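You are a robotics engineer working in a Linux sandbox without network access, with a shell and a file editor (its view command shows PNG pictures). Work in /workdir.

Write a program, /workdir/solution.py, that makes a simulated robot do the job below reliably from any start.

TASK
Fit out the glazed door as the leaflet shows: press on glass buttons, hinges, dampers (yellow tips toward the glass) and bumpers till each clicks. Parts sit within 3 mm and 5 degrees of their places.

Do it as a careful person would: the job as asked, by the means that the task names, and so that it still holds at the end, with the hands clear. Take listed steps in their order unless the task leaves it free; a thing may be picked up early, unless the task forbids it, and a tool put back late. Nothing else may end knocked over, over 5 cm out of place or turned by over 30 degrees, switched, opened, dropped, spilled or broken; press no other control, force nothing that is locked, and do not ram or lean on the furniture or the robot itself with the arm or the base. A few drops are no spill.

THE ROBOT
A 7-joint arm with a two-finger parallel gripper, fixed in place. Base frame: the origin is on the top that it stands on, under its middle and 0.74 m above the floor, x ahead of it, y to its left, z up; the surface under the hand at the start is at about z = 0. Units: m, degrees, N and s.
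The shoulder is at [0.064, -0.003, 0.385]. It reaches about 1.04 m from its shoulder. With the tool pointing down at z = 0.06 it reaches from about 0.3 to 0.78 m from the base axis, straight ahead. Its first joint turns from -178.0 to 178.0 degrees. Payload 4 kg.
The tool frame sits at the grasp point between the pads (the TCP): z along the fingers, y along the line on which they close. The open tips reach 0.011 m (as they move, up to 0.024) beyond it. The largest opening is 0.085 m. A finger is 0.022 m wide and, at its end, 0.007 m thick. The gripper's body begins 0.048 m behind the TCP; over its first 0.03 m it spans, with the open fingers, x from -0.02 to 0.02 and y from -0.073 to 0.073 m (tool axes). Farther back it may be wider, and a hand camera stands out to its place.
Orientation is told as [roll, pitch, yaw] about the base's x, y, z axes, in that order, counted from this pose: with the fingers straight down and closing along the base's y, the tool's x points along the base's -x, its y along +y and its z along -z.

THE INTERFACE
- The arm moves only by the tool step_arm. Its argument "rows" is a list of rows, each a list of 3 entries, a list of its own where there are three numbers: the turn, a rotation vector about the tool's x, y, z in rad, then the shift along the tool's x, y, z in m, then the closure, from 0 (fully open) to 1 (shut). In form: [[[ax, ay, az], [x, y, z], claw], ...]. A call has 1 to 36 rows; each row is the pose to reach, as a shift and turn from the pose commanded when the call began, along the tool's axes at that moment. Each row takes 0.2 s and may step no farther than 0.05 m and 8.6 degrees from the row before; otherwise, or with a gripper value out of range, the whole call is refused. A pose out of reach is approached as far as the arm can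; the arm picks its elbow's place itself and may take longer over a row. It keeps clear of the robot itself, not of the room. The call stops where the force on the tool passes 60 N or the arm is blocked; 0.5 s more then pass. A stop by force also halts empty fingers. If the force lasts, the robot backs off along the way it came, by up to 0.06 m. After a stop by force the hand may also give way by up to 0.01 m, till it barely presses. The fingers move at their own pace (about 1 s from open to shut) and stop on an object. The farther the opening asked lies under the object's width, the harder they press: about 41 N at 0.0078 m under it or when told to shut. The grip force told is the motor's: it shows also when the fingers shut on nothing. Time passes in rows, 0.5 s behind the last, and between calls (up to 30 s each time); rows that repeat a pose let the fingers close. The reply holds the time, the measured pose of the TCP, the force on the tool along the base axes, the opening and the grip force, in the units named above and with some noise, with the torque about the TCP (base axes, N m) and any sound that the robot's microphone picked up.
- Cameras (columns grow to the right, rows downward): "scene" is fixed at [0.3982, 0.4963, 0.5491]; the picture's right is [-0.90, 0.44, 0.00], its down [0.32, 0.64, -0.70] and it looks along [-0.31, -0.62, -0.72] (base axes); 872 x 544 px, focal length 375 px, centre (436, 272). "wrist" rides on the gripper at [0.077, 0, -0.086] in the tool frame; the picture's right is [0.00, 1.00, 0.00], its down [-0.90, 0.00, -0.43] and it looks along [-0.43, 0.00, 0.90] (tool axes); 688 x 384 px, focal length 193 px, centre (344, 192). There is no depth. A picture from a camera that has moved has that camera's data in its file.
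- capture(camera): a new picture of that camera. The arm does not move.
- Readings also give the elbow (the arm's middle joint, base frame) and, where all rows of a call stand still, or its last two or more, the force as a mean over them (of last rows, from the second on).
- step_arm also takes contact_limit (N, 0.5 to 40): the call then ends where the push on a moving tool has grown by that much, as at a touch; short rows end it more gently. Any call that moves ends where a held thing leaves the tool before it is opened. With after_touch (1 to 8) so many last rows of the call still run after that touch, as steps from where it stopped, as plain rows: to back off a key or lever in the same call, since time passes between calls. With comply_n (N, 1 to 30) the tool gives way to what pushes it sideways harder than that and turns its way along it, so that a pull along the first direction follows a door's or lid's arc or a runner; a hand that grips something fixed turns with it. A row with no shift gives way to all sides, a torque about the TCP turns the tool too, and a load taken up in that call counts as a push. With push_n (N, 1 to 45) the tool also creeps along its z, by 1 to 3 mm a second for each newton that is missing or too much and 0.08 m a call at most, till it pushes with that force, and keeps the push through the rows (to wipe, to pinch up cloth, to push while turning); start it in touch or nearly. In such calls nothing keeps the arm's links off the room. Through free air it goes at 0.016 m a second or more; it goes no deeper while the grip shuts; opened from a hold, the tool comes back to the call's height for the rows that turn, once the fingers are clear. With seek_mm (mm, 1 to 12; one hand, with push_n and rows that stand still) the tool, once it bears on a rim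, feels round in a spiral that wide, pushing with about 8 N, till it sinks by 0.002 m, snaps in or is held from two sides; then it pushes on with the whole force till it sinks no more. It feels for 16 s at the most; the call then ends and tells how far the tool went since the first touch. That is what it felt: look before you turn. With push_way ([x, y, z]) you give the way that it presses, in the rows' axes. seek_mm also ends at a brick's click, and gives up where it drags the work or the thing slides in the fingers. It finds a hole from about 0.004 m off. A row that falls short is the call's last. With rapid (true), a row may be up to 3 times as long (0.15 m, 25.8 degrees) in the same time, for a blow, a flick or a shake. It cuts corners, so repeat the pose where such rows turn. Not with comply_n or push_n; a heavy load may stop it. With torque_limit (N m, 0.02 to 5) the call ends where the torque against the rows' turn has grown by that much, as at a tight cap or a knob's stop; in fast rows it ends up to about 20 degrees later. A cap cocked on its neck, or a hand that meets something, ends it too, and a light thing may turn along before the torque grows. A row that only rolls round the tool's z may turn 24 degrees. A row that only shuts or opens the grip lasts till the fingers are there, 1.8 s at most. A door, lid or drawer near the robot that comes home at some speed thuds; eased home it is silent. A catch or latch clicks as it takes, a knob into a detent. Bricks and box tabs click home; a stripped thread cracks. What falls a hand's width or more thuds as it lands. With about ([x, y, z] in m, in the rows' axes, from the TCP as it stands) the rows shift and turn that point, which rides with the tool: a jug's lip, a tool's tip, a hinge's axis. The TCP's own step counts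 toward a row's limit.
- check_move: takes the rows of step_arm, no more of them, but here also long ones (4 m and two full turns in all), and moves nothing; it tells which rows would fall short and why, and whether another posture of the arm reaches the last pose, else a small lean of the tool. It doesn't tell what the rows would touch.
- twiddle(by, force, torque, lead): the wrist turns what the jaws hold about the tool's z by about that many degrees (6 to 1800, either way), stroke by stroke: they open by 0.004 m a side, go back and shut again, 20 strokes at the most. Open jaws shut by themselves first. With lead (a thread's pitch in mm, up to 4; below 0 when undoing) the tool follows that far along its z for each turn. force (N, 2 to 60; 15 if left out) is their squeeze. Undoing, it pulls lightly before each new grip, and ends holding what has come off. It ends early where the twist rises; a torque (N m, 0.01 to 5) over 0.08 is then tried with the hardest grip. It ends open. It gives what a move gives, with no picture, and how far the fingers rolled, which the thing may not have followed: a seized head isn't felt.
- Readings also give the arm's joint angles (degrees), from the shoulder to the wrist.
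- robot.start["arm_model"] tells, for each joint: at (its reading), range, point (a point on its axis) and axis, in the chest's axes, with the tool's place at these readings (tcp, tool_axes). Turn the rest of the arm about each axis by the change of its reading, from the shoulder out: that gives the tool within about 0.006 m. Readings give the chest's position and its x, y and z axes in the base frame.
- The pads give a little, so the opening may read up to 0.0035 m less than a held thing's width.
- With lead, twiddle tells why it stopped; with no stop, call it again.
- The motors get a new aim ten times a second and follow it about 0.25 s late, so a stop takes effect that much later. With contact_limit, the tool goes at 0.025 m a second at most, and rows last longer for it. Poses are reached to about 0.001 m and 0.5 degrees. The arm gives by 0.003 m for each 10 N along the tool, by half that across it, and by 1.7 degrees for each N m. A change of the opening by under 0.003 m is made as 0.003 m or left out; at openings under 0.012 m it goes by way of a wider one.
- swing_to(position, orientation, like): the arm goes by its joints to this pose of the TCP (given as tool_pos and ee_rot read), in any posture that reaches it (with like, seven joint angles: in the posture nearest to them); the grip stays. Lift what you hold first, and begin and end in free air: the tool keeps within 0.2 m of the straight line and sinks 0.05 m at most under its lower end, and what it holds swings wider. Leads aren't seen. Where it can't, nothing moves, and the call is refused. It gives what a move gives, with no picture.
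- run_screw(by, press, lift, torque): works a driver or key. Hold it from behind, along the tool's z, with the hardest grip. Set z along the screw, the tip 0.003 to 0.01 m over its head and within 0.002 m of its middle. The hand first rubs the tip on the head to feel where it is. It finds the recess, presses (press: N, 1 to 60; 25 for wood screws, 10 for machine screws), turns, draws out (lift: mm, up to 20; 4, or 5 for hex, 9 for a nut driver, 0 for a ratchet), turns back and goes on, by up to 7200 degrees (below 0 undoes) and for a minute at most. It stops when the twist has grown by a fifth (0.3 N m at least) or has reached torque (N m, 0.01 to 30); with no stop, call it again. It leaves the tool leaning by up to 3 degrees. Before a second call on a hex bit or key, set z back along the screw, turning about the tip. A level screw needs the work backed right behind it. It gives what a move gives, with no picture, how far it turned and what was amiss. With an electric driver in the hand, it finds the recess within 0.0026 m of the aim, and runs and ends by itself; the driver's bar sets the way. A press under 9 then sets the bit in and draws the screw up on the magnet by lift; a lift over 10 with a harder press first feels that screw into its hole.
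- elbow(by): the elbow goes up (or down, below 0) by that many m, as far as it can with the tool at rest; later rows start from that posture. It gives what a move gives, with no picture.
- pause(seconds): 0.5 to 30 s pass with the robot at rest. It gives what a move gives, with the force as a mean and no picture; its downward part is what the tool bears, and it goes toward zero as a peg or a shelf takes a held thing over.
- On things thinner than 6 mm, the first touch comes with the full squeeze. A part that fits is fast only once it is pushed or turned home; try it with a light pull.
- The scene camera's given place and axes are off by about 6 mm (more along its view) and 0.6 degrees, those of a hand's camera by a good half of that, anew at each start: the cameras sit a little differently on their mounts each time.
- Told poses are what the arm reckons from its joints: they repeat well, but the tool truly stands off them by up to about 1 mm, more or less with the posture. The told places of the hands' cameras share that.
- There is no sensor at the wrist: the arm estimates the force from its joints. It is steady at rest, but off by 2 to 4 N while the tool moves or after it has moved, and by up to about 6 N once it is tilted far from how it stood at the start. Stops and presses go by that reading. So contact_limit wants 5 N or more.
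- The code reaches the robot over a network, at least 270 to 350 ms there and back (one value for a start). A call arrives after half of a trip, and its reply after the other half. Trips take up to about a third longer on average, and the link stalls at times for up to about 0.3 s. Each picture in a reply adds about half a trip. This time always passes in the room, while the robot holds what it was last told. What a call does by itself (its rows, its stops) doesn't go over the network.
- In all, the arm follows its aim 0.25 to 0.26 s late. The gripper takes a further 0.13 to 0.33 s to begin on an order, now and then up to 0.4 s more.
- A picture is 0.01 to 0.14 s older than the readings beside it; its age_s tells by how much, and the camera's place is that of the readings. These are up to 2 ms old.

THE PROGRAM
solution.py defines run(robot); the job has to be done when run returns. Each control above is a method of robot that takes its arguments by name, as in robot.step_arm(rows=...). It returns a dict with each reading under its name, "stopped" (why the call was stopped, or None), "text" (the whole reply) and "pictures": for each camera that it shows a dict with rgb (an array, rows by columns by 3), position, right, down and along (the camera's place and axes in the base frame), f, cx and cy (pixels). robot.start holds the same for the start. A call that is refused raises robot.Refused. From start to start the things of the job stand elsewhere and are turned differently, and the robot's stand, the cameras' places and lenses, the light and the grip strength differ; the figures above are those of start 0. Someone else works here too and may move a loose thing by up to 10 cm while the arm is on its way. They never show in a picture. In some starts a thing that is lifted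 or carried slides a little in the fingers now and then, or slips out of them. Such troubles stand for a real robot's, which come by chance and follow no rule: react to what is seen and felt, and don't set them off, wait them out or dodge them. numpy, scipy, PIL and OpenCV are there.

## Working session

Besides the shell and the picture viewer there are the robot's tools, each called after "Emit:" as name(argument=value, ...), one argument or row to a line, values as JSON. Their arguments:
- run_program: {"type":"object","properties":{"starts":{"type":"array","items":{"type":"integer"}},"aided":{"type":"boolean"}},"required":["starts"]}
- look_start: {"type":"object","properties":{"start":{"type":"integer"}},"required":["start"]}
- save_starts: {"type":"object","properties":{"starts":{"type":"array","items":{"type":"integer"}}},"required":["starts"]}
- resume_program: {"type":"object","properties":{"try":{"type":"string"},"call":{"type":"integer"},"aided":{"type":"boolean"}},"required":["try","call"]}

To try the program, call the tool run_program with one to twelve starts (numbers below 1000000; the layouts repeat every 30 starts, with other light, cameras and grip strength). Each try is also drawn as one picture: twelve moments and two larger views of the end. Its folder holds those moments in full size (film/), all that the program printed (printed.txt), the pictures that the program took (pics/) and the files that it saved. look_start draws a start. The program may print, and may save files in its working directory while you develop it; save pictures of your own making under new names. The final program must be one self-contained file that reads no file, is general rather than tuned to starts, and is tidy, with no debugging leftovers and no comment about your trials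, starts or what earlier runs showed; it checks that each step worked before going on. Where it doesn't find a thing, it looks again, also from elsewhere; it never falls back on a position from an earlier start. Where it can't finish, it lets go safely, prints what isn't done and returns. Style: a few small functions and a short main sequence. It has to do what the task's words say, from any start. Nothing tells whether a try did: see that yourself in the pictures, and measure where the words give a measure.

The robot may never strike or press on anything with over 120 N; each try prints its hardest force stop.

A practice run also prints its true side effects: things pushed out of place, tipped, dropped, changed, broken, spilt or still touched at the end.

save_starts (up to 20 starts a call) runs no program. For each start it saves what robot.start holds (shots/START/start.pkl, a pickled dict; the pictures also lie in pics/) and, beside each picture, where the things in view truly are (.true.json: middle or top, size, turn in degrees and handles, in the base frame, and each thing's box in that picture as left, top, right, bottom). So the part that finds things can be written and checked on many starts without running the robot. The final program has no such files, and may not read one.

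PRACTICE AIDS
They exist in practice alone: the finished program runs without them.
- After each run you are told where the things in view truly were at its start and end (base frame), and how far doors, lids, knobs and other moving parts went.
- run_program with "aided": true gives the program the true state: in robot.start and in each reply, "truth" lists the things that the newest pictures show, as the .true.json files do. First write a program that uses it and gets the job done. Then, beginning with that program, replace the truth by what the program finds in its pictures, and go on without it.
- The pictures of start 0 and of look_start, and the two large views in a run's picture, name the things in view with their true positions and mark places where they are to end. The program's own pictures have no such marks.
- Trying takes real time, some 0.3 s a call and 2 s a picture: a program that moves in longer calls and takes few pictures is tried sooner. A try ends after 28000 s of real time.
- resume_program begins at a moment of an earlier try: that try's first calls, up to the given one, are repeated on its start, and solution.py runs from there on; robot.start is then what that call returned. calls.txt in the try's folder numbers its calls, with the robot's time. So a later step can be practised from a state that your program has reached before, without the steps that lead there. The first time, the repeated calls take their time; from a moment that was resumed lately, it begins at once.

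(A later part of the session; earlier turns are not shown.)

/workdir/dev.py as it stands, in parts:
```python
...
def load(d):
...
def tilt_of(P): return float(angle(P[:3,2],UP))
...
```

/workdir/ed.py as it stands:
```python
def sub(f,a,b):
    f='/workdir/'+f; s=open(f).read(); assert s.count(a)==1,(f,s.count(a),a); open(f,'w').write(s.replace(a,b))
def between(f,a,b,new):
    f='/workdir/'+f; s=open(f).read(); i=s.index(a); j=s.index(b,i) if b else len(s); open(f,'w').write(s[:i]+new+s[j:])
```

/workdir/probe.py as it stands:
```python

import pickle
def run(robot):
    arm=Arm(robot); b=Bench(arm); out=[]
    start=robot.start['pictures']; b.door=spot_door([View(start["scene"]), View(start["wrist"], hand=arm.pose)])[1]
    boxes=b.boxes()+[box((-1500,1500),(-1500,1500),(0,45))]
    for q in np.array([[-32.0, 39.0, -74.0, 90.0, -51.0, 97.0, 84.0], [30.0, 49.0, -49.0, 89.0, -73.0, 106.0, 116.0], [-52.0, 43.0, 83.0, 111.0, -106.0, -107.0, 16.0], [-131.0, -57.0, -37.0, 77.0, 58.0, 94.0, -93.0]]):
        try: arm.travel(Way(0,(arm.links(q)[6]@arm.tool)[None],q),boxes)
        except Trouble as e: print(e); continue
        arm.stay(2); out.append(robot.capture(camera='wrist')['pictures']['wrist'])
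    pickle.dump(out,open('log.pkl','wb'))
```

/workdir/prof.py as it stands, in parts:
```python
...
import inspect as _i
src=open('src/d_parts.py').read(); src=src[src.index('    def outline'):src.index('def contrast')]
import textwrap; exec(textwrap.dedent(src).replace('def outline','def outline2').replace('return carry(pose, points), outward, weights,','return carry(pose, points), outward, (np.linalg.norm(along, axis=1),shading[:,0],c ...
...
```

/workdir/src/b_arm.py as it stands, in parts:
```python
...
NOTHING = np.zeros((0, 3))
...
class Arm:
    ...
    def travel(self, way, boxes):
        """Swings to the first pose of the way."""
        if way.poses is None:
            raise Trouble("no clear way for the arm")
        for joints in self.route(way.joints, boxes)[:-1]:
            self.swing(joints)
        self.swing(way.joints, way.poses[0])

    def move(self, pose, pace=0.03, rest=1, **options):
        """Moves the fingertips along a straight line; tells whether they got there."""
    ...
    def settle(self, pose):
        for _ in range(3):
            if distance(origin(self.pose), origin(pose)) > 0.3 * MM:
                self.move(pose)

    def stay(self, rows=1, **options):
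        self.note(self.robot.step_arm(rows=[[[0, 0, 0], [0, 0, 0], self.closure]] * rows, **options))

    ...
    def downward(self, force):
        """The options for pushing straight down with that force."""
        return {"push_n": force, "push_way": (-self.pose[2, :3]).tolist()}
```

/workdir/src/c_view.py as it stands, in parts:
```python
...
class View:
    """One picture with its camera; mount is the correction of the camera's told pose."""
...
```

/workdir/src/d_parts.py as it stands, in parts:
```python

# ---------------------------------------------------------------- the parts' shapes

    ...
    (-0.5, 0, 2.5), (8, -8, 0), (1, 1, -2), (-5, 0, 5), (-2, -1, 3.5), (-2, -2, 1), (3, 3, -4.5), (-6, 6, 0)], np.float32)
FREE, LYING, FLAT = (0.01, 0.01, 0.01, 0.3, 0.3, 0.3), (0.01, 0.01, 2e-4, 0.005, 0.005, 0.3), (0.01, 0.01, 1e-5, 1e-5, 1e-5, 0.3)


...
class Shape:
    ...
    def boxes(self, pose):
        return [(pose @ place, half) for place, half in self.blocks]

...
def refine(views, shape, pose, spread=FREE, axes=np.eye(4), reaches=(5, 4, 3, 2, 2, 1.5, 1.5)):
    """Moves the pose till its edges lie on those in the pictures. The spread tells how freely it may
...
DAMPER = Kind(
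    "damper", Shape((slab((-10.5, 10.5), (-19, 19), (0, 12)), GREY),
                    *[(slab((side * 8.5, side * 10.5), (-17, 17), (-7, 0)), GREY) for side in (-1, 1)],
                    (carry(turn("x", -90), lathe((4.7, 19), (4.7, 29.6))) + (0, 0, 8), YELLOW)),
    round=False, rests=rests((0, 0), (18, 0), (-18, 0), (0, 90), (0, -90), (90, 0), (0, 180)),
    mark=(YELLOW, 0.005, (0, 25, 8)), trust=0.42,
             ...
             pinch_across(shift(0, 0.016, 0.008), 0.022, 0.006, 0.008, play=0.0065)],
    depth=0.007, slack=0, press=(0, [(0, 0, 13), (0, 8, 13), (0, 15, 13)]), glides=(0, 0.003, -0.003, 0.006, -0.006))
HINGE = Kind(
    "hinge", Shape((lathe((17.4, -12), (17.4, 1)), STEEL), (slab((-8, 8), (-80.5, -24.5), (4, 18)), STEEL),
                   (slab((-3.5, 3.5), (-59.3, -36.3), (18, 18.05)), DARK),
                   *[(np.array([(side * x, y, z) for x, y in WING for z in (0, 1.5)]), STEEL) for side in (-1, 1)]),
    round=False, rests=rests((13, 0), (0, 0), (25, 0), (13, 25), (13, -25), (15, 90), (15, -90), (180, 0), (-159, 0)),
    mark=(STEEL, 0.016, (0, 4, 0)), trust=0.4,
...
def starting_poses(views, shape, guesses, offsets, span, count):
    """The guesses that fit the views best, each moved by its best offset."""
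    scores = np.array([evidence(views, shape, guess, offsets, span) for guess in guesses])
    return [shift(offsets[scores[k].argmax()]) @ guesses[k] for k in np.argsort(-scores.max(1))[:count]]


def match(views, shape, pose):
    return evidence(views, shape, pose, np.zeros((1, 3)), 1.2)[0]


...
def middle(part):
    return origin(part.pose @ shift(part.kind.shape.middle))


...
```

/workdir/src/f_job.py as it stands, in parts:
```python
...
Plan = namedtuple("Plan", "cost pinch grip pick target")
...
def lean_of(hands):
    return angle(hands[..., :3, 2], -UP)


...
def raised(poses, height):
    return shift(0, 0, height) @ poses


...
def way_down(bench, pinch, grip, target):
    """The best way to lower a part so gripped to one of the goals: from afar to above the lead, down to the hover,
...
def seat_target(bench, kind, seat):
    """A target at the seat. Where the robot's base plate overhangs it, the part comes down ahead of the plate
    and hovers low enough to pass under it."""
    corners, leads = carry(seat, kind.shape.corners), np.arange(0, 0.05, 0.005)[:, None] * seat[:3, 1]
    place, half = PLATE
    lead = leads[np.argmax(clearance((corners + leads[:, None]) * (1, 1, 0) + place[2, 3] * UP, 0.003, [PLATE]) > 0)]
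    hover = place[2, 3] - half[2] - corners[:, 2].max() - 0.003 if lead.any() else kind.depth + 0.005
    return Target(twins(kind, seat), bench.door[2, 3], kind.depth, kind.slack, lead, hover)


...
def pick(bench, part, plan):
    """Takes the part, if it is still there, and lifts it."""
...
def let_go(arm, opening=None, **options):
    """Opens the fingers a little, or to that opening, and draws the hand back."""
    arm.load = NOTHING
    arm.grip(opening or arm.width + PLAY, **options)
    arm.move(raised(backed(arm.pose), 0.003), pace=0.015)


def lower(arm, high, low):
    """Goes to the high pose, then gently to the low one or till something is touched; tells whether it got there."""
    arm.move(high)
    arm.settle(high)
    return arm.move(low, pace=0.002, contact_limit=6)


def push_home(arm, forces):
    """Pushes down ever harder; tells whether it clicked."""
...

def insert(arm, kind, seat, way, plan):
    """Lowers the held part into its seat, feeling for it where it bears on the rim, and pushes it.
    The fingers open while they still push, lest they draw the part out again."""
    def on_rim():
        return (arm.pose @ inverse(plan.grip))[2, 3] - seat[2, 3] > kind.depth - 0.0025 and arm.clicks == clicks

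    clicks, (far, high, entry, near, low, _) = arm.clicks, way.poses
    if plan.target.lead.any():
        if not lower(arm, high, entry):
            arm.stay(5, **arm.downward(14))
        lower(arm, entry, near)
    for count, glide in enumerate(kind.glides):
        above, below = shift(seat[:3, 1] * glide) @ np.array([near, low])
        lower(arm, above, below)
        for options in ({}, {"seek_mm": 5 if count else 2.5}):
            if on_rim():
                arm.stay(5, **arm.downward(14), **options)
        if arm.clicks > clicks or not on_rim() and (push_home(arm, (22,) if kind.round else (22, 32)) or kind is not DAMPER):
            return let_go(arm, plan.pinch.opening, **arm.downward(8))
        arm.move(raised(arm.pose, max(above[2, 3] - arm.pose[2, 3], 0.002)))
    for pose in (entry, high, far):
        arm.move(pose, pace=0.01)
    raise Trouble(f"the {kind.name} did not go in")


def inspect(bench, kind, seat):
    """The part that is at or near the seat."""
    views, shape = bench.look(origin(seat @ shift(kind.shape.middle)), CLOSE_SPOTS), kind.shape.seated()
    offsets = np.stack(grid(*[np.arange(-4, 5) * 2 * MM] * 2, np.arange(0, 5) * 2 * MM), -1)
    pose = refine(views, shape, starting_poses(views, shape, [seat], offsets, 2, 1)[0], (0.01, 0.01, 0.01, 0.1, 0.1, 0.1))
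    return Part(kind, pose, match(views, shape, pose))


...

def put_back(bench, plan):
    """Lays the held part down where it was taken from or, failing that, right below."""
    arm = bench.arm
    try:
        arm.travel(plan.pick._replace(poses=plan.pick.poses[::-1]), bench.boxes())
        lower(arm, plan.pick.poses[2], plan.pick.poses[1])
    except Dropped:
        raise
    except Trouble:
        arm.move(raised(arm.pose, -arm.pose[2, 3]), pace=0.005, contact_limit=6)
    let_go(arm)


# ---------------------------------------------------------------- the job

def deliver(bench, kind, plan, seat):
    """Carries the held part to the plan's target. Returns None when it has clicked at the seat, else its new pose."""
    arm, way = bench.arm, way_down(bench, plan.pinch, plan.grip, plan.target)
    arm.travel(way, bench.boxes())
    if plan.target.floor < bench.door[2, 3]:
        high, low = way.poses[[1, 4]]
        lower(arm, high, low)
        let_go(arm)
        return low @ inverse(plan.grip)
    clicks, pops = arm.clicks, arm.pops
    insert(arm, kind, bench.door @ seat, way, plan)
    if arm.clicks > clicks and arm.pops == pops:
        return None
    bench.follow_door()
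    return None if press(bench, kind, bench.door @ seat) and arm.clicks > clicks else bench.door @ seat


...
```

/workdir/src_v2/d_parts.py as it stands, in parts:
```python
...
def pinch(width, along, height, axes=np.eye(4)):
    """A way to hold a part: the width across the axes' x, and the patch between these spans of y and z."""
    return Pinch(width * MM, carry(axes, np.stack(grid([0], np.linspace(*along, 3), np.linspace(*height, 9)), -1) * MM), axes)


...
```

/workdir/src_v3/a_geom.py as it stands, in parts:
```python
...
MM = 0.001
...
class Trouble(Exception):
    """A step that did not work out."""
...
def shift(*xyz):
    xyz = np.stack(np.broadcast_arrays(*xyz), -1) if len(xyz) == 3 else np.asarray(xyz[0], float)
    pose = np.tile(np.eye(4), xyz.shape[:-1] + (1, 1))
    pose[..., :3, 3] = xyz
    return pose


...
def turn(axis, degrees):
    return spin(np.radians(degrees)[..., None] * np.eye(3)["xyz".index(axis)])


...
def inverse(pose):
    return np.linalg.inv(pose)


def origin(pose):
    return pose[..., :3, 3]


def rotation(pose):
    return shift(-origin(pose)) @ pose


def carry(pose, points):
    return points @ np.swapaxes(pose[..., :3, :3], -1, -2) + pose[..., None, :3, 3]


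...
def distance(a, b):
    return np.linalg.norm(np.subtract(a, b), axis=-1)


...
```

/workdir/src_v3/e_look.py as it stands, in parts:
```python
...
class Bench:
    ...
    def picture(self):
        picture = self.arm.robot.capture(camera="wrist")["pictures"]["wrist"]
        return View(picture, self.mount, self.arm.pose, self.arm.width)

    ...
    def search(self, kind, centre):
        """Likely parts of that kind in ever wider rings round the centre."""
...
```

```bash
cd /workdir && grep -n "DONE hinge" runs/043_start17/log.txt; awk '/DONE hinge/{c++} c>=2' runs/043_start17/log.txt | cut -c1-200 | head -120
```

```text
76:[818 c413 r482] DONE hinge
105:[1032 c520 r651] DONE hinge
[1032 c520 r651] DONE hinge
[1045 c527 r667] seen damper [-0.088  0.464  0.011] tilt 0 score 0.63 err [ 0.6 -0.4  0.6] true tilt 0 yaw 148.0
[1045 c527 r667]   plan seat 3.4 room 0.004 0.45 leans 15 15 grip [ 0.  -2.3 -2.7]
[1075 c542 r683]   held w 0.0224 top 0.106 err [ 0.1 -0.2  1. ] true tilt 0 yaw -46.0 my tilt 0
[1080 c545 r686]   lowered [ 0.4  0.9  0.7  0.1  0.2 -0.4] stopped in row 7: the force on
[1082 c546 r687]   push 22  F 21.1 w 0.0224  snap [ 0.7  1.1 -0.4 -0.   0.  -0.4]
[1083 c547 r688]   open 8  F 1.0 w 0.0335   -5.1
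[1091 c552 r691]   door moved [ 0.2 -0.1 -0. ] [([-0.2, -0.5], 0.28)]
[1091 c552 r691] DONE damper
[1103 c559 r699] seen damper [0.064 0.364 0.019] tilt 0 score 0.62 err [-0.2  0.2  1. ] true tilt 0 yaw 77.0
[1103 c559 r702]   plan seat inf room 0.004 0.25
[1103 c559 r704]   plan seat inf room 0.0015 0.25
[1103 c559 r706]   plan seat 5.1 room 0.004 0.25 leans 35 35 grip [ 0.  19.6  0. ]
[1136 c573 r721]     swing_to heard None stopped the held thing left the tool; the commanded pose is now the measured one w 0.0
[1138 c573 r721]   ! deliver the part has left the fingers
[1160 c586 r734] seen damper [0.107 0.454 0.012] tilt 90 score 0.5 err [0.2 0.1 0.5] true tilt 90 yaw 45.0
[1160 c586 r735]   plan seat inf room 0.004 0.25
[1160 c586 r737]   plan seat inf room 0.0015 0.25
[1160 c586 r739]   plan seat inf room 0.004 0.25
[1160 c586 r741]   plan seat inf room 0.0015 0.25
[1160 c586 r749]   plan seat inf room 0.004 0.25
[1160 c586 r752]   plan seat inf room 0.0015 0.25
[1160 c586 r755]   plan seat inf room 0.004 0.25
[1160 c586 r756]   plan seat inf room 0.0015 0.25
[1160 c586 r785]   plan table tilt 0 w 0.049 5.2 room 0.001 0.4 leans 45 45 grip [ 2.   5.3 -1.2]
[1240 c611 r821]   lowered [  -4.8    8.2    2.9   -0.1   -0.1 -120. ] None
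[1260 c624 r838] seen damper [-0.085  0.514  0.011] tilt 0 score 0.7 err [0.4 0.3 0.7] true tilt 0 yaw -161.0
[1260 c624 r842]   plan seat inf room 0.004 0.25
[1260 c624 r845]   plan seat inf room 0.0015 0.25
[1260 c624 r846]   plan seat 5.0 room 0.004 0.25 leans 35 35 grip [ 0.  20.8  0.4]
[1306 c645 r865]   held w 0.0224 top 0.102 err [0.3 0.1 1.8] true tilt 0 yaw -46.0 my tilt 0
[1314 c650 r868]   lowered [-0.6 30.1  7.5 -0.  -0.1 -0.1] stopped in row 5: the force on
[1316 c651 r870]   push 14  F 6.9 w 0.0224   [ 0.5 30.1 -4.  -0.4 -0.2  0.2]
[1323 c656 r876]   lowered [ 0.  19.1 -0.2  0.1 -0.3  0. ] stopped in row 8: the force on
[1332 c661 r883]   lowered [-0.1  0.3  0.4 -0.  -0.1  0.1] None
[1334 c662 r885]   push 22  F 18.7 w 0.0224   [-0.2 -0.1 -0.9 -0.6  0.2  0.1]
[1336 c663 r887]   push 32  F 28.4 w 0.0224   [-0.1 -0.7 -6.2 -0.9  0.1  0.1]
[1343 c669 r893]   lowered [ 0.2  1.9  0.7 -0.6  0.2  0. ] None
[1345 c670 r895]   push 22  F 21.0 w 0.0224   [ 0.3  0.7 -6.  -1.8  0.2  0.2]
[1347 c671 r896]   push 32  F 32.0 w 0.0224   [ 0.2  0.6 -6.  -2.1  0.3  0.2]
[1354 c677 r902]   lowered [-0.  -0.1 -5.7 -0.   0.2  0.2] None
[1355 c678 r904]   push 22  F 20.6 w 0.0224   [ 0.1 -0.1 -6.5 -0.6  0.2  0.1]
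[1357 c679 r905]   push 32  F 32.2 w 0.0224   [ 0.1 -0.  -6.5 -0.9  0.1  0.1]
[1364 c685 r910]   lowered [-0.2  3.   0.5 -0.4 -0.1 -0. ] None
[1366 c686 r912]   push 22  F 23.2 w 0.0224   [-0.2  1.1 -6.2 -1.8  0.2 -0.1]
[1368 c687 r913]   push 32  F 31.3 w 0.0224   [-0.2  0.9 -6.1 -2.1  0.1 -0.1]
[1375 c693 r918]   lowered [-0.3  0.2 -5.9 -0.   0.4 -0.1] None
[1377 c694 r920]   push 22  F 23.4 w 0.0224   [-0.1  0.2 -6.7 -0.8  0.3 -0.1]
[1378 c695 r922]   push 32  F 31.8 w 0.0224   [-0.1  0.2 -6.7 -1.   0.4 -0.2]
[1386 c699 r928]   ! insert the damper did not go in
[1386 c700 r933]     step_arm heard None stopped stopped in row 15: the force on the tool changed by as much as was asked; the commanded po w 0.0224
[1415 c714 r946] seen damper [-0.08   0.502  0.017] tilt 18 score 0.01 err [-246.5  311.2  -29.8] true tilt 4 yaw -46.0
[1424 c720 r951]   scan 2
[1456 c738 r971]   scan 6
[1634 c829 r1075] survey [('damper', 167, 193, 0.47), ('bumper', 534, 28, 0.65), ('bumper', 613, -7, 0.58)]
[1664 c840 r1089] seen damper [0.167 0.192 0.045] tilt 0 score 0.54 err [-0.4  1.4 -2.1] true tilt 4 yaw -46.0
[1664 c840 r1095]   plan seat inf room 0.004 0.25
[1664 c840 r1101]   plan seat inf room 0.0015 0.25
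[1664 c840 r1105]   plan seat 4.6 room 0.004 0.25 leans 35 35 grip [ 0.  20.4  1.2]
[1704 c854 r1118]   held w 0.0227 top 0.103 err [-1.3  0.4 -1.9] true tilt 5 yaw -42.0 my tilt 0
[1712 c859 r1122]   lowered [-1.3 29.9  1.3 -0.1  0.2 -0.6] None
[1720 c864 r1129]   lowered [ 0.8 18.7  0.6  0.2  0.2  0.1] stopped in row 9: the force on
[1726 c869 r1133]   lowered [ 0.   0.2  0.7 -0.1  0.2 -0.3] None
[1728 c870 r1134]   push 22  F 22.3 w 0.0224   [ 0.1 -0.2 -1.9 -0.9  0.1 -0.1]
[1730 c871 r1136]   push 32  F 27.7 w 0.0224   [-0.3 -0.7 -5.2 -1.1  0.2 -0.2]
[1738 c877 r1142]   lowered [-0.1  4.4  0.1 -0.  -0.1 -0.1] None
[1740 c878 r1144]   push 22  F 22.5 w 0.0224   [-0.1  0.1 -5.  -1.9  0.  -0.1]
[1741 c879 r1146]   push 32  F 32.8 w 0.0224   [ 0.  -0.2 -6.2 -2.2  0.  -0.1]
[1748 c885 r1151]   lowered [-0.1 -0.1 -6.1 -0.5 -0.   0.1] None
[1750 c886 r1152]   push 22  F 22.3 w 0.0224   [-0.2 -0.2 -6.4 -1.2  0.1  0.1]
[1752 c887 r1153]   push 32  F 30.1 w 0.0224   [-0.1 -0.3 -6.4 -1.4 -0.   0.1]
[1759 c893 r1158]   lowered [-0.   3.9  0.6 -0.6 -0.   0. ] None
[1761 c894 r1160]   push 22  F 22.9 w 0.0224   [-0.4  4.8 -6.7 -1.4  0.2  0. ]
[1763 c895 r1161]   push 32  F 31.0 w 0.0224   [-0.3  4.7 -6.7 -1.9  0.2  0.1]
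[1764 c897 r1163]     step_arm heard snap stopped None w 0.0224
[1770 c901 r1166]   lowered [-0.   0.6 -7.  -0.1  0.2  0.1] None
[1771 c902 r1167]   open 8  F 1.4 w 0.0283   0.1
[1788 c909 r1174]   door moved [-0.4  0.1 -0.2] [([-0.4, -0.1], 0.04)]
[1788 c909 r1174] DONE damper
[1799 c916 r1181] seen bumper [0.534 0.028 0.008] tilt 90 score 0.68 err [-1.  -0.2  1. ] true tilt 90 yaw -13.0
[1799 c916 r1184]   plan seat inf room 0.004 0.45
[1799 c916 r1187]   plan seat inf room 0.0015 0.45
[1799 c916 r1199]   plan table tilt 0 w 0.014 5.5 room 0.0015 0.45 leans 40 50 grip [-0. -1. -6.]
[1866 c940 r1228]   lowered [-79.6   9.1   6.4  -0.1  -0.3 121.5] None
[1887 c953 r1237] seen bumper [ 0.358 -0.282  0.01 ] tilt 0 score 0.82 err [-0.7 -0.3  1. ] true tilt 0 yaw -17.0
[1887 c953 r1238]   plan seat 0.9 room 0.004 0.45 leans 0 0 grip [ 0.   0.  -3.5]
[1910 c966 r1248]   held w 0.0133 top 0.09 err [0.3 0.1 1.1] true tilt 2 yaw -17.0 my tilt 0
[1917 c971 r1253]   lowered [-0.5 -0.1  4.  -0.1  0.2  0.2] None
[1919 c972 r1254]   push 22  F 23.5 w 0.014   [-0.4 -0.4  2.2 -0.   0.1  0.3]
[1920 c973 r1255]   open 8  F 11.7 w 0.0252   -0.8
[1939 c980 r1262]   door moved [ 0.  -0.1 -0. ] [([-0.5, -0.2], 0.03)]
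[1950 c987 r1267]   inspect 0.87 [-0.3  0.1  1.9 -0.6  0.7  0.1] err [-1.  -0.  -0.3] true tilt 0 yaw -18.0
[1961 c994 r1270]   lowered  None
[1963 c995 r1271]   push 22  F 22.4 w 0.0  snap -3.7
[1966 c997 r1273]   press True
[1971 c1001 r1275]   door moved [ 0.  -0.1 -0. ] [([-0.5, -0.3], 0.03)]
[1971 c1001 r1275] DONE bumper
[1986 c1011 r1282] seen bumper [ 0.614 -0.007  0.008] tilt 90 score 0.65 err [-1.3  0.3  1. ] true tilt 90 yaw 16.0
[1986 c1011 r1284]   plan seat inf room 0.004 0.45
[1986 c1011 r1286]   plan seat inf room 0.0015 0.45
[1986 c1011 r1294]   plan table tilt 0 w 0.014 4.2 room 0.0015 0.45 leans 50 40 grip [-0.  -2.2 -6. ]
[2027 c1027 r1311]     swing_to heard None stopped the held thing left the tool; the commanded pose is now the measured one w 0.0
[2030 c1027 r1311]   ! deliver the part has left the fingers
[2046 c1038 r1319] seen bumper [ 0.5   -0.118  0.026] tilt 71 score 0.68 err [-0.   0.3  1.5] true tilt 71 yaw -28.0
[2046 c1038 r1324]   plan seat 4.5 room 0.004 0.45 leans 1 70 grip [-0.  -7.9  7.3]
[2084 c1056 r1340]   held w 0.0133 top 0.08 err [-0.1  1.   1.4] true tilt 1 yaw -49.0 my tilt 0
[2091 c1061 r1344]   lowered [ 0.  -0.3  3.4  0.2 -0.  -0. ] None
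[2093 c1062 r1346]   push 22  F 22.3 w 0.014   [ 0.1 -0.2  2.4 -1.  -0.2 -0.4]
[2095 c1063 r1347]   open 8  F 8.2 w 0.0256   -0.3
[2108 c1071 r1352]   door moved [-0.2  0.   0. ] [([-0.6, -0.1], 0.03)]
[2119 c1078 r1357]   inspect 0.89 [ 0.1 -0.3  1.3 -0.6 -0.4  0. ] err [-0.5  0.5 -0.3] true tilt 0 yaw -48.0
[2131 c1085 r1361]   lowered  None
[2132 c1086 r1362]   push 22  F 20.7 w 0.0  snap -2.0
[2135 c1088 r1364]   press True
[2143 c1092 r1367]   door moved [ 0.2 -0.1  0. ] [([-0.5, -0.3], 0.04)]
[2143 c1092 r1367] DONE bumper
```

```bash
cd /workdir && cat runs/044_start17/log.txt | cut -c1-220 | head -60; cat dev.py; cat t2.py | head -60
```

```text
import pickle,time,json,glob,sys,os
exec(''.join(open(f).read() for f in sorted(glob.glob('/workdir/src/[a-z]_*.py'))))
def truths(s):
    T={}
    for c in ('scene','wrist'):
        for t in json.load(open(f'shots/{s}/pics/000_{c}.true.json'))['things']: T[(t['name'],tuple(t['centre']))]=t
    return list(T.values())
def tip_of(r): return shift(r['tool_pos'])@spin(Rotation.from_euler('xyz',r['ee_rot'],degrees=True).as_rotvec())@DOWN@shift(0,0,TCP_TO_TIP)
def yaw_of(T): return np.degrees(np.arctan2(T[1,0],T[0,0]))
def tile(ims,cols):
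    ims=list(ims); h=max(i.shape[0] for i in ims); w=max(i.shape[1] for i in ims)
    ims=[np.pad(i,((0,h-i.shape[0]),(0,w-i.shape[1]),(0,0))) for i in ims]
    while len(ims)%cols: ims.append(ims[0]*0)
    return np.vstack([np.hstack(ims[i:i+cols]) for i in range(0,len(ims),cols)])
def save(n,im): cv2.imwrite(f'/workdir/v/{n}',np.ascontiguousarray(im[...,::-1]))
def load(d):
    D=pickle.load(open(d+'/data.pkl','rb'))
    for e in D['log']:
        p=dict(e['pic']); p['rgb']=cv2.imdecode(p['rgb'],1); e['view']=View(p,D['mount'],e['hand'],e['width'])
    G=[]
    for e in D['log']:
        if isinstance(e['tag'],dict):
            if G and G[-1][0] is e['tag']: G[-1][1].append(e['view'])
            else: G.append((e['tag'],[e['view']]))
    D['groups']=G; D['survey']=[e['view'] for e in D['log'] if e['tag']=='survey']; D['doorviews']=[e['view'] for e in D['log'] if e['tag']=='door']
    return D
def patch(v,P,r,sc):
    u,w=v.project(np.array(P)); M=np.array([[sc,0,(r-u)*sc],[0,sc,(r-w)*sc]]); return cv2.warpAffine(v.rgb,M,(int(2*r*sc),)*2,flags=cv2.INTER_CUBIC),M
KD={'glass button':BUTTON,'door bumper':BUMPER,'cup hinge':HINGE,'clip-on damper':DAMPER}
SH={k:v.shape for k,v in KD.items()}
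np.set_printoptions(precision=3,suppress=True,linewidth=200)
def draw(v,shape,pose,r,sc,extra=None):
    c=carry(pose,shape.middle[None])[0]; im,M=patch(v,c,r,sc); pts,out,w,pa=shape.outline(v,pose)
    for p,q in zip(v.project(pts)@M[:,:2].T+M[:,2],pa): cv2.circle(im,tuple(np.round(p*16).astype(int)),14,(0,255,0) if q.any() else (255,0,255),-1,cv2.LINE_AA,4)
    if extra: cv2.putText(im,extra,(3,14),0,.45,(255,255,0),1)
    return im
def tilt_of(P): return float(angle(P[:3,2],UP))
DS=sorted(glob.glob('/workdir/runs/01[01]_*'))

def alltruth(D):
    T={}
    for e in D['log']:
        for t in e['truth']: T[(t['name'],tuple(t['centre']))]=t
    return list(T.values())
def offline(s):
    """a Bench for layout s without a robot, with true things"""
    class R: pass
    r=R(); r.start=pickle.load(open(f'/workdir/shots/{s%30}/start.pkl','rb')); return Bench(Arm(r))
def seats_of(door):
    return {'glass button':[door@shift(x,y,0) for x,y in BUTTON_HOLES],'hinge':[door@shift(x,y,0) for x,y in CUP_HOLES],'damper':[door@shift(x,y-.0478,.018) for x,y in CUP_HOLES],'bumper':[door@shift(x,y,0) for x,y in BUMPER_HOLES]}
def run_data(d):
    D=pickle.load(open(f'/workdir/runs/{d}/data.pkl','rb'))
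    for e in D['pics']:
        p=dict(e['pic']); p['rgb']=cv2.imdecode(p['rgb'],1); e['p']=p
    D['view']=lambda k:View(D['pics'][k]['p'],D['mount'],D['pics'][k]['hand'],D['pics'][k]['width'])
    return D
KN={k.name:k for k in KD.values()}
def draw_boxes(v,boxes,sc=2,col=(0,255,255)):
    im=cv2.resize(v.rgb,None,fx=sc,fy=sc,interpolation=cv2.INTER_CUBIC)
    for pose,half in boxes:
        if half.max()>.5: continue
        C=np.array(list(product((-1,1),repeat=3)))
        for a in range(8):
            for b in range(a):
                if (C[a]!=C[b]).sum()==1:
                    P=carry(pose,np.linspace(C[a],C[b],60)*half); P=P[((P-origin(v.pose))@v.pose[:3,2])>.02]
                    for p in (v.project(P)+.5)*sc-.5: cv2.circle(im,tuple(np.round(np.clip(p,-9999,9999)*16).astype(int)),10,col,-1,cv2.LINE_AA,4)
    return im
from dev import *
b=offline(0); arm=b.arm; b.door=shift(.396,.113,.034)@turn('z',-45); boxes=b.boxes()
T=np.array([-.04,.17,.8]); rng=np.random.default_rng(0)
Q=rng.uniform((-150,-60,-90,20,-150,-108,-160),(45,70,90,138,150,108,160),(200000,7)); H=arm.links(Q)[:,6]@arm.tool
eye=origin(H@shift(.077,0,-.11)); d=((T-eye)[:,None]@H[:,:3,:3])[:,0]; x=d[:,1]/(d@[-.43,0,.9]); y=(d@[-.9,0,-.43])/(d@[-.43,0,.9])
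ok=np.flatnonzero((d@[-.43,0,.9]>.05)&(np.abs(x)<1.2)&(y<0)&(y>-.7)&(distance(eye,T)>.22)); print(len(ok))
ok=ok[(arm.hand_gap(H[ok],OPEN,boxes)>.07)&(arm.arm_gap(Q[ok],boxes)>.05)]; print(len(ok))
out=[]
for want in ((.3,.2,.8),(.15,.5,.75),(-.03,-.25,.8),(.2,.0,1.1)):
    k=ok[np.argmin(distance(eye[ok],want))]; print(eye[k],Q[k].round()); out.append(Q[k].round().tolist())
s=open('probe.py').read(); a=s.index('    T=np'); c=s.index('        except')
s=s[:a]+f"    for q in np.array({out}):\n        try: arm.travel(Way(0,(arm.links(q)[6]@arm.tool)[None],q),boxes)\n"+s[c:]
open('probe.py','w').write(s)cat: runs/044_start17/log.txt: No such file or directory
```

```bash
cd /workdir && ls runs/043_start17 runs/044_start17; sed -n 697,703p runs/043_start17/calls.txt | cut -c1-400; cat runs/044_start17/printed.txt | head; cat t.py | head -50; python - <<'E'
import glob,re
n=0;rim=0
for f in sorted(glob.glob('runs/0[2-4]*/log.txt')):
    L=open(f).read().split('\n'); kind=None
    for i,l in enumerate(L):
        m=re.search(r'seen (\S+)',l)
        if m: kind=m.group(1)
        if 'held w' in l and kind=='damper':
            print(f[5:16],L[i+1][14:75],'|',L[i+2][14:100])
E
```

```text
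runs/043_start17:
calls.txt
data.pkl
film
film.png
log.txt
pics
printed.txt
solution.py

runs/044_start17:
calls.txt
film
film.png
pics
printed.txt
solution.py
697 1382.3 s step_arm
698 1383.8 s step_arm
699 1385.8 s step_arm
700 1391.2 s step_arm
701 1392.6 s step_arm
702 1394.4 s step_arm
703 1397.4 s swing_to
start [0. 0. 0.] F [-0.4 -2.   3.5] None [([0.165, 0.189, 0.049], 0)]
4 [ 0.1 -1.6 -0.7] F [-1.3  0.1  4.8] None [([0.164, 0.188, 0.048], 3)]
8 [ 0.4 -9.3 -1.6] F [-0.6 -0.8  3.2] None [([0.159, 0.183, 0.047], 6)]
12 [ -0.1 -13.1  -2. ] F [-1.1 -1.8  0.6] None [([0.156, 0.18, 0.047], 6)]
16 [ -0.6 -15.9  -0.9] F [-1.6 -1.8 -0.1] None [([0.154, 0.179, 0.048], 6)]
20 [ -0.1 -19.6  -0.7] F [-1.2 -2.1  0.1] None [([0.152, 0.176, 0.048], 6)]
24 [  0.7 -24.3  -1.6] F [-0.6 -1.6  0.3] None [([0.149, 0.172, 0.047], 6)]
28 [ -0.2 -28.1  -1. ] F [-0.7 -2.   0.7] None [([0.146, 0.17, 0.048], 6)]
32 [ -0.7 -31.6  -0.4] F [-0.6 -2.2  0.6] None [([0.143, 0.168, 0.048], 6)]
36 [  0.3 -36.6  -1.7] F [ 0.  -2.3  0.9] None [([0.14, 0.164, 0.047], 6)]
from dev import *
D=pickle.load(open('runs/043_start17/data.pkl','rb'))
e=[e for e in D['ev'] if e['what']=='plan' and e['kind']=='damper' and e['ok'] and distance(origin(e['pose'])[:2],(-.085,.514))<.012][0]
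b=offline(17); b.door=D['door']; b.leaflet=D['leaflet']; b.boxes=lambda room=0:e['boxes']; b.arm.joints=e['joints']
part=Part(DAMPER,e['pose'],1); T=Target(*e['target'])
plan=plan_move(b,part,DAMPER.pinches[1],T,.004,.25); print(plan.cost,plan.pick.joints)
arm=b.arm; arm.joints=plan.pick.joints; arm.width=.0224; arm.load=carry(inverse(plan.grip),DAMPER.shape.corners[::3])
way=way_down(b,plan.pinch,plan.grip,T); print(way.joints)
def gaps(goal):
    for corners in arm.detours(goal):
        steps = np.concatenate([np.linspace(a, b, 3 + int(np.abs(b - a).max() / 3)) for a, b in zip(corners, corners[1:])]); poses=arm.hands(steps)
        G=np.array([arm.hand_gap(poses, arm.width, e['boxes']), 3 * arm.arm_gap(steps, e['boxes']),clearance(carry(poses, arm.load), 0, e['boxes'] + STAND)])
        print(len(corners),(G.min(1)*1e3).round(),(G.argmin(1)/len(steps)).round(2),(G[:,[0,-1]].min(0)*1e3).round())
gaps(way.joints); arm.joints=way.joints; print(); gaps(plan.pick.joints)
024_start9/ ]   push 6  F 1.3 w 0.0224   [-0.2 -0.5  3.2 -0.1  0.3  0. ] | ]   push 20  F 20.1 w 0.0224   [-0.2 -0.4 -0.6 -0.3 -0.   0. ]
024_start9/ ]   push 6  F 5.6 w 0.0224   [ 0.4 -0.2  4.1 -0.1 -0.1 -0.2] | ]   push 14 {'seek_mm': 4} F 0.2 w 0.0224  it sank and bears again, or  [ 1.8 -0.5  2.
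024_start9/ ] seen damper [0.338 0.421 0.008] tilt 1 score 0.59 err [ 1.9 | ]   plan seat 3.0 leans 30 30 grip [ 0.  -3.   0.8]
024_start9/ 3]   push 6  F 0.9 w 0.0224   [ 0.7  0.1  1.7 -0.1 -0.   0.4] | 4]   push 20  F 19.5 w 0.0224   [ 0.6  0.7 -2.3 -0.3 -0.   0.4]
025_start9/ ]   lowered [-0.1 -0.3  0.3 -0.1 -0.2  0.2] None | ]   push 22  F 22.0 w 0.0224   [-0.2  0.1 -1.  -0.1  0.1  0.1]
027_start0/ ]   lowered [ 0.6 -0.1  0.6 -0.1 -0.2 -0.2] None | ]   push 22  F 21.1 w 0.0224  snap [ 1.   2.3 -0.5  0.2 -0.1 -0.2]
027_start0/ ]   lowered [ 0.8  0.2  0.2  0.  -0.  -0.2] None | ]   push 22  F 23.0 w 0.0224   [ 1.  -0.2 -3.4 -1.2  0.  -0.2]
027_start1/ ]   lowered [ 0.2  0.2  0.7 -0.1 -0.   0.2] None | ]   push 22  F 22.3 w 0.0224  snap [ 0.3  0.9 -0.4  0.3  0.3  0.1]
027_start1/ ]   lowered [ 0.2 -0.6  8.7 -0.3  0.3  0.3] stopped in row 4: | ]   push 14  F 6.8 w 0.0224   [ 0.9  0.   1.   0.  -0.2  0.2]
027_start5/ 9]   lowered [0.3 0.6 0.2 0.3 0.1 0.2] None | 1]   push 22  F 23.4 w 0.0223  snap [ 0.5  1.1 -2.2 -0.  -0.   0.2]
027_start5/ 2]   lowered [-0.4  0.8  0.8  0.2 -0.1 -0.1] stopped in row 7 | 4]   push 22  F 20.4 w 0.0223  snap [-0.3  1.1 -0.6  0.2  0.1 -0.1]
027_start6/ ]   lowered [ 0.4  0.1  0.4 -0.4 -0.3  0. ] None | ]   push 22  F 21.7 w 0.0224  snap [ 0.4  1.  -1.  -0.2 -0.3 -0.1]
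027_start6/ ]   lowered [ 0.8 -0.3  6.1  0.   0.1 -0.1] stopped in row 5: | ]   push 14  F 10.7 w 0.0224  snap [ 0.9  0.9 -0.2 -0.2 -0.4  0.1]
033_start2/ ]   lowered [-0.6  1.4  0.5  0.5  0.2 -0.2] stopped in row 8: | ]   push 22  F 21.4 w 0.0224  snap [-0.3  1.4 -1.   0.2 -0.  -0.3]
033_start2/ ]   lowered [-0.1  1.2  0.5  0.3  0.2  0.1] None | ]   push 22  F 20.7 w 0.0224  snap [ 0.2  1.9 -0.6  0.1 -0.1  0.1]
033_start3/ ]   lowered [-0.7  0.8  0.6  0.1  0.4  0.1] None | ]   push 22  F 20.9 w 0.0225  snap [-0.6  1.3 -0.6  0.2  0.1  0.2]
033_start3/ ]   lowered [-0.5  0.1  0.6  0.2  0.2  0.2] stopped in row 8: | ]   push 22  F 23.7 w 0.0225   [-0.2  0.2 -1.   0.2  0.   0.3]
033_start7/ ]   lowered [-0.3  0.2 -0.2 -0.1 -0.2  0.2] None | ]   push 22  F 23.8 w 0.0224   [-0.4  0.1 -1.6 -0.2 -0.2  0.2]
033_start7/ ]   lowered [-0.1 -0.1 -0.2  0.  -0.1  0.1] None | ]   push 22  F 22.3 w 0.0224  snap [-0.2  0.4 -2.  -0.1 -0.1  0.1]
033_start8/ ]   lowered [-0.6 -0.3  5.3 -0.  -0.1 -0. ] stopped in row 6: | ]   push 14  F 13.8 w 0.0225   [-0.1 -0.2 -0.1 -0.1 -0.1 -0. ]
033_start8/ 9]   lowered [-0.4  1.8  0.2 -0.2  0.2  0.1] stopped in row 8 | 0]   push 22  F 21.6 w 0.0225  snap [-0.8  2.  -1.2 -0.2 -0.   0.1]
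033_start9/ ]   lowered [-0.5  1.9  3.4 -0.1 -0.   0. ] stopped in row 7: | ]   push 22  F 21.7 w 0.0224  snap [-0.8  2.1  1.9 -0.5  0.  -0.1]
033_start9/ ]   lowered [-0.2 -0.  -0.4 -0.2  0.2  0. ] None | ]   push 22  F 19.6 w 0.0224   [-0.2  0.4 -2.1 -0.2  0.2  0.1]
037_start10 750]   lowered [-0.3  0.1  0.5 -0.   0.2  0.1] None | 751]   push 22  F 20.8 w 0.0224  snap [-0.4  2.  -1.  -0.1 -0.   0.1]
042_start10    lowered [ 0.  30.2  1.4 -0.   0.   0.2] None |    lowered [0.1 0.9 1.9 0.2 0.1 0. ] None
043_start17 6]   lowered [ 0.4  0.9  0.7  0.1  0.2 -0.4] stopped in row 7 | 7]   push 22  F 21.1 w 0.0224  snap [ 0.7  1.1 -0.4 -0.   0.  -0.4]
043_start17 8]   lowered [-0.6 30.1  7.5 -0.  -0.1 -0.1] stopped in row 5 | 0]   push 14  F 6.9 w 0.0224   [ 0.5 30.1 -4.  -0.4 -0.2  0.2]
043_start17 22]   lowered [-1.3 29.9  1.3 -0.1  0.2 -0.6] None | 29]   lowered [ 0.8 18.7  0.6  0.2  0.2  0.1] stopped in row 9: the force on
043_start28 7]   lowered [ 0.7 -0.1  0.4  0.   0.1 -0.1] None | 9]   push 22  F 23.2 w 0.0224  snap [ 0.6  0.3 -0.9  0.2 -0.1 -0.1]
043_start28 1]   lowered [-0.5  5.4  8.5 -0.1  0.  -0. ] stopped in row 5 | 2]   push 14  F 15.2 w 0.0224   [-0.4  4.7  8.  -1.2 -0.3 -0. ]
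043_start28 9]   lowered [ 0.6  5.   3.1 -0.   0.1  0.2] None | 3]   lowered [-0.2  1.5  2.9  0.1 -0.2  0.1] stopped in row 4: the force on
043_start4/ 2]   lowered [ 0.4  0.3 -0.3  0.3 -0.3 -0.3] None | 4]   push 22  F 21.7 w 0.0223  snap [ 0.7  0.7 -1.6  0.4 -0.3 -0.3]
043_start4/ 2]   lowered [ 0.4  1.1  0.1  0.4 -0.2  0. ] stopped in row 8 | 3]   push 22  F 21.7 w 0.0223   [ 0.6  0.9 -1.6  0.3 -0.1  0.1]
043_start8/ ]   lowered [-0.1 -0.1 10.1  0.1  0.4 -0.1] stopped in row 3: | ]   push 14  F 13.7 w 0.0228   [-2.6 -0.5  7.3 -0.1  0.4 -0.1]
043_start8/ 0]   lowered [-0.4  0.1  0.9 -0.1  0.  -0. ] None | 1]   push 22  F 20.9 w 0.0225  snap [-0.2  0.6 -0.3 -0.1 -0.2 -0. ]
043_start9/ ]   lowered [-0.1  0.1  0.4  0.2  0.1  0. ] None | ]   push 22  F 23.5 w 0.0224  snap [ 0.1  0.1 -1.9 -0.1  0.  -0.1]
043_start9/ ]   lowered [-0.3  1.3  0.2  0.3  0.2 -0.2] None | ]   push 22  F 21.4 w 0.0224  snap [-0.3  1.6 -1.5 -0.1  0.3 -0.2]
```

```bash
cd /workdir && rm -rf src_v4 && cp -r src src_v4 && python - <<'E'
from ed import *
between('src/f_job.py','def insert(arm','def inspect(','''def regauged(bench, kind, plan):
    """The plan with the grip that a picture shows now, for a part may slide and tip in the fingers."""
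    hand, views, shape = bench.arm.pose, [bench.picture()], kind.shape
    pose = hand @ inverse(plan.grip)
    pivot = shift(origin(pose @ plan.pinch.frame)) @ rotation(hand)
    guesses = pivot @ turn("y", np.arange(-12, 13, 6)) @ inverse(pivot) @ pose
    starts = starting_poses(views, shape, guesses, np.arange(-6, 17)[:, None] * MM * hand[:3, 2], 1.5, 3)
    poses = [refine(views, shape, start, HELD, hand, (3, 2, 2, 1.5, 1.5)) for start in starts]
    best = max(poses, key=partial(match, views, shape))
    moved = distance(carry(best, shape.corners), carry(pose, shape.corners)).max() > 0.003
    return plan._replace(grip=inverse(best) @ hand) if moved and match(views, shape, best) > match(views, shape, pose) + 0.06 else plan


def slide_in(arm, high, entry, near):
    """Brings the held part down ahead of the base plate, then level under it; tells whether it got there."""
    if not lower(arm, high, entry):
        arm.stay(5, **arm.downward(14))
        arm.move(entry)
    arm.move(near, pace=0.003, contact_limit=15)
    return distance(origin(arm.pose), origin(near)) < 0.006


def regrip(arm, pose, opening):
    """Lets the held part settle where it stands, and takes it anew from that pose."""
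    load, arm.load = arm.load, NOTHING
    arm.grip(opening)
    arm.settle(pose)
    arm.load = load
    arm.grip(0)


def insert(arm, kind, seat, way, plan):
    """Lowers the held part into its seat, feeling for it where it bears on the rim, and pushes it.
    The fingers open while they still push, lest they draw the part out again."""
    def on_rim():
        return (arm.pose @ inverse(plan.grip))[2, 3] - seat[2, 3] > kind.depth - 0.0025 and arm.clicks == clicks

    clicks, (far, high, entry, near, low, _) = arm.clicks, way.poses
    glides = kind.glides if not plan.target.lead.any() or slide_in(arm, high, entry, near) else ()
    for count, glide in enumerate(glides):
        above, below = shift(seat[:3, 1] * glide) @ np.array([near, low])
        lower(arm, above, below)
        for force, options in ((14, {}), (22, {"seek_mm": 5 if count else 2.5})):
            if on_rim():
                arm.stay(5, **arm.downward(force), **options)
        if arm.clicks > clicks or not on_rim() and (push_home(arm, (22,) if kind.round else (22, 32)) or kind is not DAMPER):
            return let_go(arm, plan.pinch.opening, **arm.downward(8))
        if not count and not on_rim():
            regrip(arm, below, plan.pinch.opening)
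        arm.move(raised(arm.pose, max(above[2, 3] - arm.pose[2, 3], 0.002)))
    for pose in (entry, high, far):
        arm.move(pose, pace=0.01)
    raise Trouble(f"the {kind.name} did not go in")


''')
between('src/f_job.py','def put_back(','# ------','''def put_back(bench, plan):
    """Lays the held part down where it was taken from or, failing that, right below; returns its pose."""
    arm = bench.arm
    try:
        arm.travel(plan.pick._replace(poses=plan.pick.poses[::-1]), bench.boxes())
        lower(arm, plan.pick.poses[2], plan.pick.poses[1])
    except Dropped:
        raise
    except Trouble:
        arm.move(raised(arm.pose, -arm.pose[2, 3]), pace=0.005, contact_limit=6)
    pose = arm.pose @ inverse(plan.grip)
    let_go(arm)
    return pose


''')
sub('src/f_job.py','                put_back(bench, plan)','                pose = put_back(bench, plan)')
sub('src/f_job.py','''    clicks, pops = arm.clicks, arm.pops
    insert(''','''    seen = regauged(bench, kind, plan) if kind is HINGE else plan
    better = way if seen is plan else way_down(bench, plan.pinch, seen.grip, plan.target)
    if better.poses is not None:
        plan, way = seen, better
    clicks, pops = arm.clicks, arm.pops
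    insert(''')
sub('src/f_job.py','corners[:, 2].max() - 0.003 if','corners[:, 2].max() - 0.0025 if')
sub('src/d_parts.py','''FREE, LYING, FLAT = (0.01, 0.01, 0.01, 0.3, 0.3, 0.3), (0.01, 0.01, 2e-4, 0.005, 0.005, 0.3), (0.01, 0.01, 1e-5, 1e-5, 1e-5, 0.3)
''','''FREE, LYING = (0.01, 0.01, 0.01, 0.3, 0.3, 0.3), (0.01, 0.01, 2e-4, 0.005, 0.005, 0.3)
FLAT, HELD = (0.01, 0.01, 1e-5, 1e-5, 1e-5, 0.3), (0.001, 0.001, 0.001, 0.02, 0.05, 0.02)
''')
sub('src/d_parts.py','glides=(0, 0.003, -0.003, 0.006, -0.006)','glides=(0, 0, 0.003, -0.003, 0.006, -0.006)')
E
python held.py | tail -40
cat > t.py <<'E'
from dev import *
H=pickle.load(open('held.pkl','rb'))
for o in H:
    if o['kind']!='hinge' or not o['truth']: continue
    p=dict(o['pic']); p['rgb']=cv2.imdecode(p['rgb'],1); v=View(p,o['mount'],o['hand'],o['width'])
    class B: pass
    b=B(); b.arm=B(); b.arm.pose=o['hand']; b.picture=lambda:v
    grip=inverse(o['pose'])@o['hand']; plan=Plan(0,HINGE.pinches[0],grip,None,None)
    t=time.time(); r=regauged(b,HINGE,plan); P=o['hand']@inverse(r.grip)
    e=lambda P:((carry(P,HINGE.shape.middle[None])[0]-o['truth']['centre'])*1e3).round(1)
    print(o['run'],round(o['t']),'lean',round(lean_of(o['hand'])),e(o['pose']),'tilt',o['truth']['tilt'],'' if r is plan else ('->',e(P),round(tilt_of(P))),round(time.time()-t,2))
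E
OMP_NUM_THREADS=1 python t.py
```

```text
027_start0 629 hinge lean 25 world [-2.3 -1.8 -6.7] hand [-0.2  0.4  7.3] tilt 3
027_start0 812 damper lean 45 world [-0.6 -1.4  3.7] hand [ 3.7 -0.6 -1.6] tilt 2
027_start1 683 damper lean 30 world [ 0.5  0.3 -0.3] hand [ 0.6 -0.3  0. ] tilt 6
027_start5 598 glass button lean 35 world [ 0.4 -0.1 -0.8] hand [-0.8 -0.   0.4] tilt 4
027_start6 1040 bumper lean 25 world [ 0.6  1.2 -0.5] hand [ 0.7 -1.2  0.3] tilt 4
033_start8 570 hinge lean 25 world [-1.7 -2.2 -2.3] hand [-1.5  0.4  3.2] tilt 1
033_start9 501 hinge lean 15 world [-1.8  0.1 -2.6] hand [-1.1 -0.1  3. ] tilt 1
033_start9 926 damper lean 30 world [-1.9  0.5  2.4] hand [ 2.9  0.5 -1.2] tilt 0
043_start17 874 hinge lean 40 world [-0.7 -0.5 -3.9] hand [ 1.8 -0.2  3.6] tilt 0
043_start17 1704 damper lean 35 world [ 1.3 -0.4  1.9] hand [-0.6  1.2 -2. ] tilt 5
043_start28 718 glass button lean 30 world [2.4 1.1 1.8] hand [ 1.8  2.4 -1. ] tilt 8
043_start28 1158 damper lean 60 world [-2.9  1.6  2.9] hand [4.  1.6 1. ] tilt 4
043_start28 1531 bumper lean 0 world [1.1 0.1 2.8] hand [-0.1 -1.1 -2.8] tilt 1
043_start28 1921 bumper lean 70 world [-0.7  2.7 -1.6] hand [-2.3  1.4 -1.7] tilt 1
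043_start4 691 hinge lean 15 world [ -2.2  -0.2 -13.7] hand [ 1.4  0.2 13.8] tilt 1
043_start4 801 hinge lean 20 world [ 2.2 -0.2  5.6] hand [ 0.2  0.2 -6. ] tilt 8
043_start4 1229 damper lean 30 world [-1.2  0.5  2.8] hand [-2.4 -0.5 -1.8] tilt 4
043_start8 945 damper lean 20 world [-0.5  1.9 -0.1] hand [ 1.  -1.7 -0.3] tilt 13
043_start9 1591 bumper lean 70 world [-0.6 -0.8 -0.7] hand [-1.  -0.1 -0.7] tilt 4
162 {'glass button': 67, 'bumper': 29, 'hinge': 34, 'damper': 32}
027_start0 522 lean 15 [-1.1 -0.6 -1. ] tilt 0  0.08
027_start0 629 lean 25 [2.3 1.8 6.7] tilt 3 ('->', array([0.8, 1.6, 0.7]), 5) 0.07
027_start1 460 lean 20 [-0.2  0.4  0.7] tilt 0  0.06
027_start1 525 lean 25 [ 0.8 -0.4  0.9] tilt 0  0.06
027_start5 771 lean 25 [ 1.1 -0.3 -2. ] tilt 2 ('->', array([ 0.2,  0.3, -0.8]), 2) 0.07
027_start5 879 lean 0 [-0.1  0.5 -0.7] tilt 1 ('->', array([ 0.6,  1.2, -3. ]), 0) 0.07
027_start6 545 lean 10 [0.3 0.1 0.3] tilt 0  0.07
027_start6 612 lean 25 [-0.4 -0.1 -0.8] tilt 1  0.06
033_start2 509 lean 15 [ 0.2 -1.   1.1] tilt 1  0.06
033_start2 584 lean 25 [ 0.7 -0.7 -0.4] tilt 1  0.06
033_start3 487 lean 10 [-0.   0.5  0.4] tilt 1  0.06
033_start3 556 lean 25 [ 0.7 -0.   0.2] tilt 1  0.06
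033_start4 572 lean 15 [ 1.2  0.1 -0.6] tilt 1  0.06
033_start7 555 lean 25 [-0.7 -0.2 -0.3] tilt 1  0.06
033_start7 626 lean 25 [-0.9 -0.3 -0.8] tilt 1  0.06
033_start8 483 lean 15 [1.2 0.9 0.6] tilt 1  0.06
033_start8 570 lean 25 [1.7 2.2 2.3] tilt 1 ('->', array([ 0.4,  0.2, -0.8]), 1) 0.06
033_start9 501 lean 15 [ 1.8 -0.1  2.6] tilt 1 ('->', array([-0.1, -0.6, -0. ]), 2) 0.05
033_start9 675 lean 30 [ 1.1 -0.1 -1.3] tilt 1  0.05
037_start10 1485 lean 25 [-0.4  0.6 -1. ] tilt 2 ('->', array([-2.9, -2.4, -8.2]), 10) 0.04
042_start10 120 lean 55 [0.2 0.  0.1] tilt 0  0.05
043_start17 786 lean 20 [0.7 0.1 0.9] tilt 1  0.05
043_start17 874 lean 40 [0.7 0.5 3.9] tilt 0 ('->', array([-1.3, -0.2,  0.5]), 1) 0.06
043_start17 991 lean 40 [ 0.3 -0.   0.6] tilt 2  0.06
043_start28 872 lean 10 [-1.8 -0.7 -1.3] tilt 1  0.06
043_start28 958 lean 30 [-0.6 -0.9  0.5] tilt 1 ('->', array([-2.1, -0.3, -1.7]), 1) 0.05
043_start4 691 lean 15 [ 2.2  0.2 13.7] tilt 1 ('->', array([-0. ,  0.3, -1.8]), 1) 0.04
043_start4 801 lean 20 [-2.2  0.2 -5.6] tilt 8 ('->', array([-0.7,  0.7, -1.2]), 8) 0.04
043_start4 902 lean 25 [ 0.7 -0.1 -0.6] tilt 0  0.04
043_start4 1021 lean 30 [ 0.7 -0.4 -1. ] tilt 0  0.04
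043_start8 676 lean 15 [0.9 0.3 0.3] tilt 0  0.04
043_start8 794 lean 25 [0.4 0.2 0.4] tilt 0  0.04
043_start9 653 lean 15 [ 1.   0.8 -0.6] tilt 0  0.04
043_start9 771 lean 25 [ 1.1 -0.  -0.7] tilt 1  0.04
```

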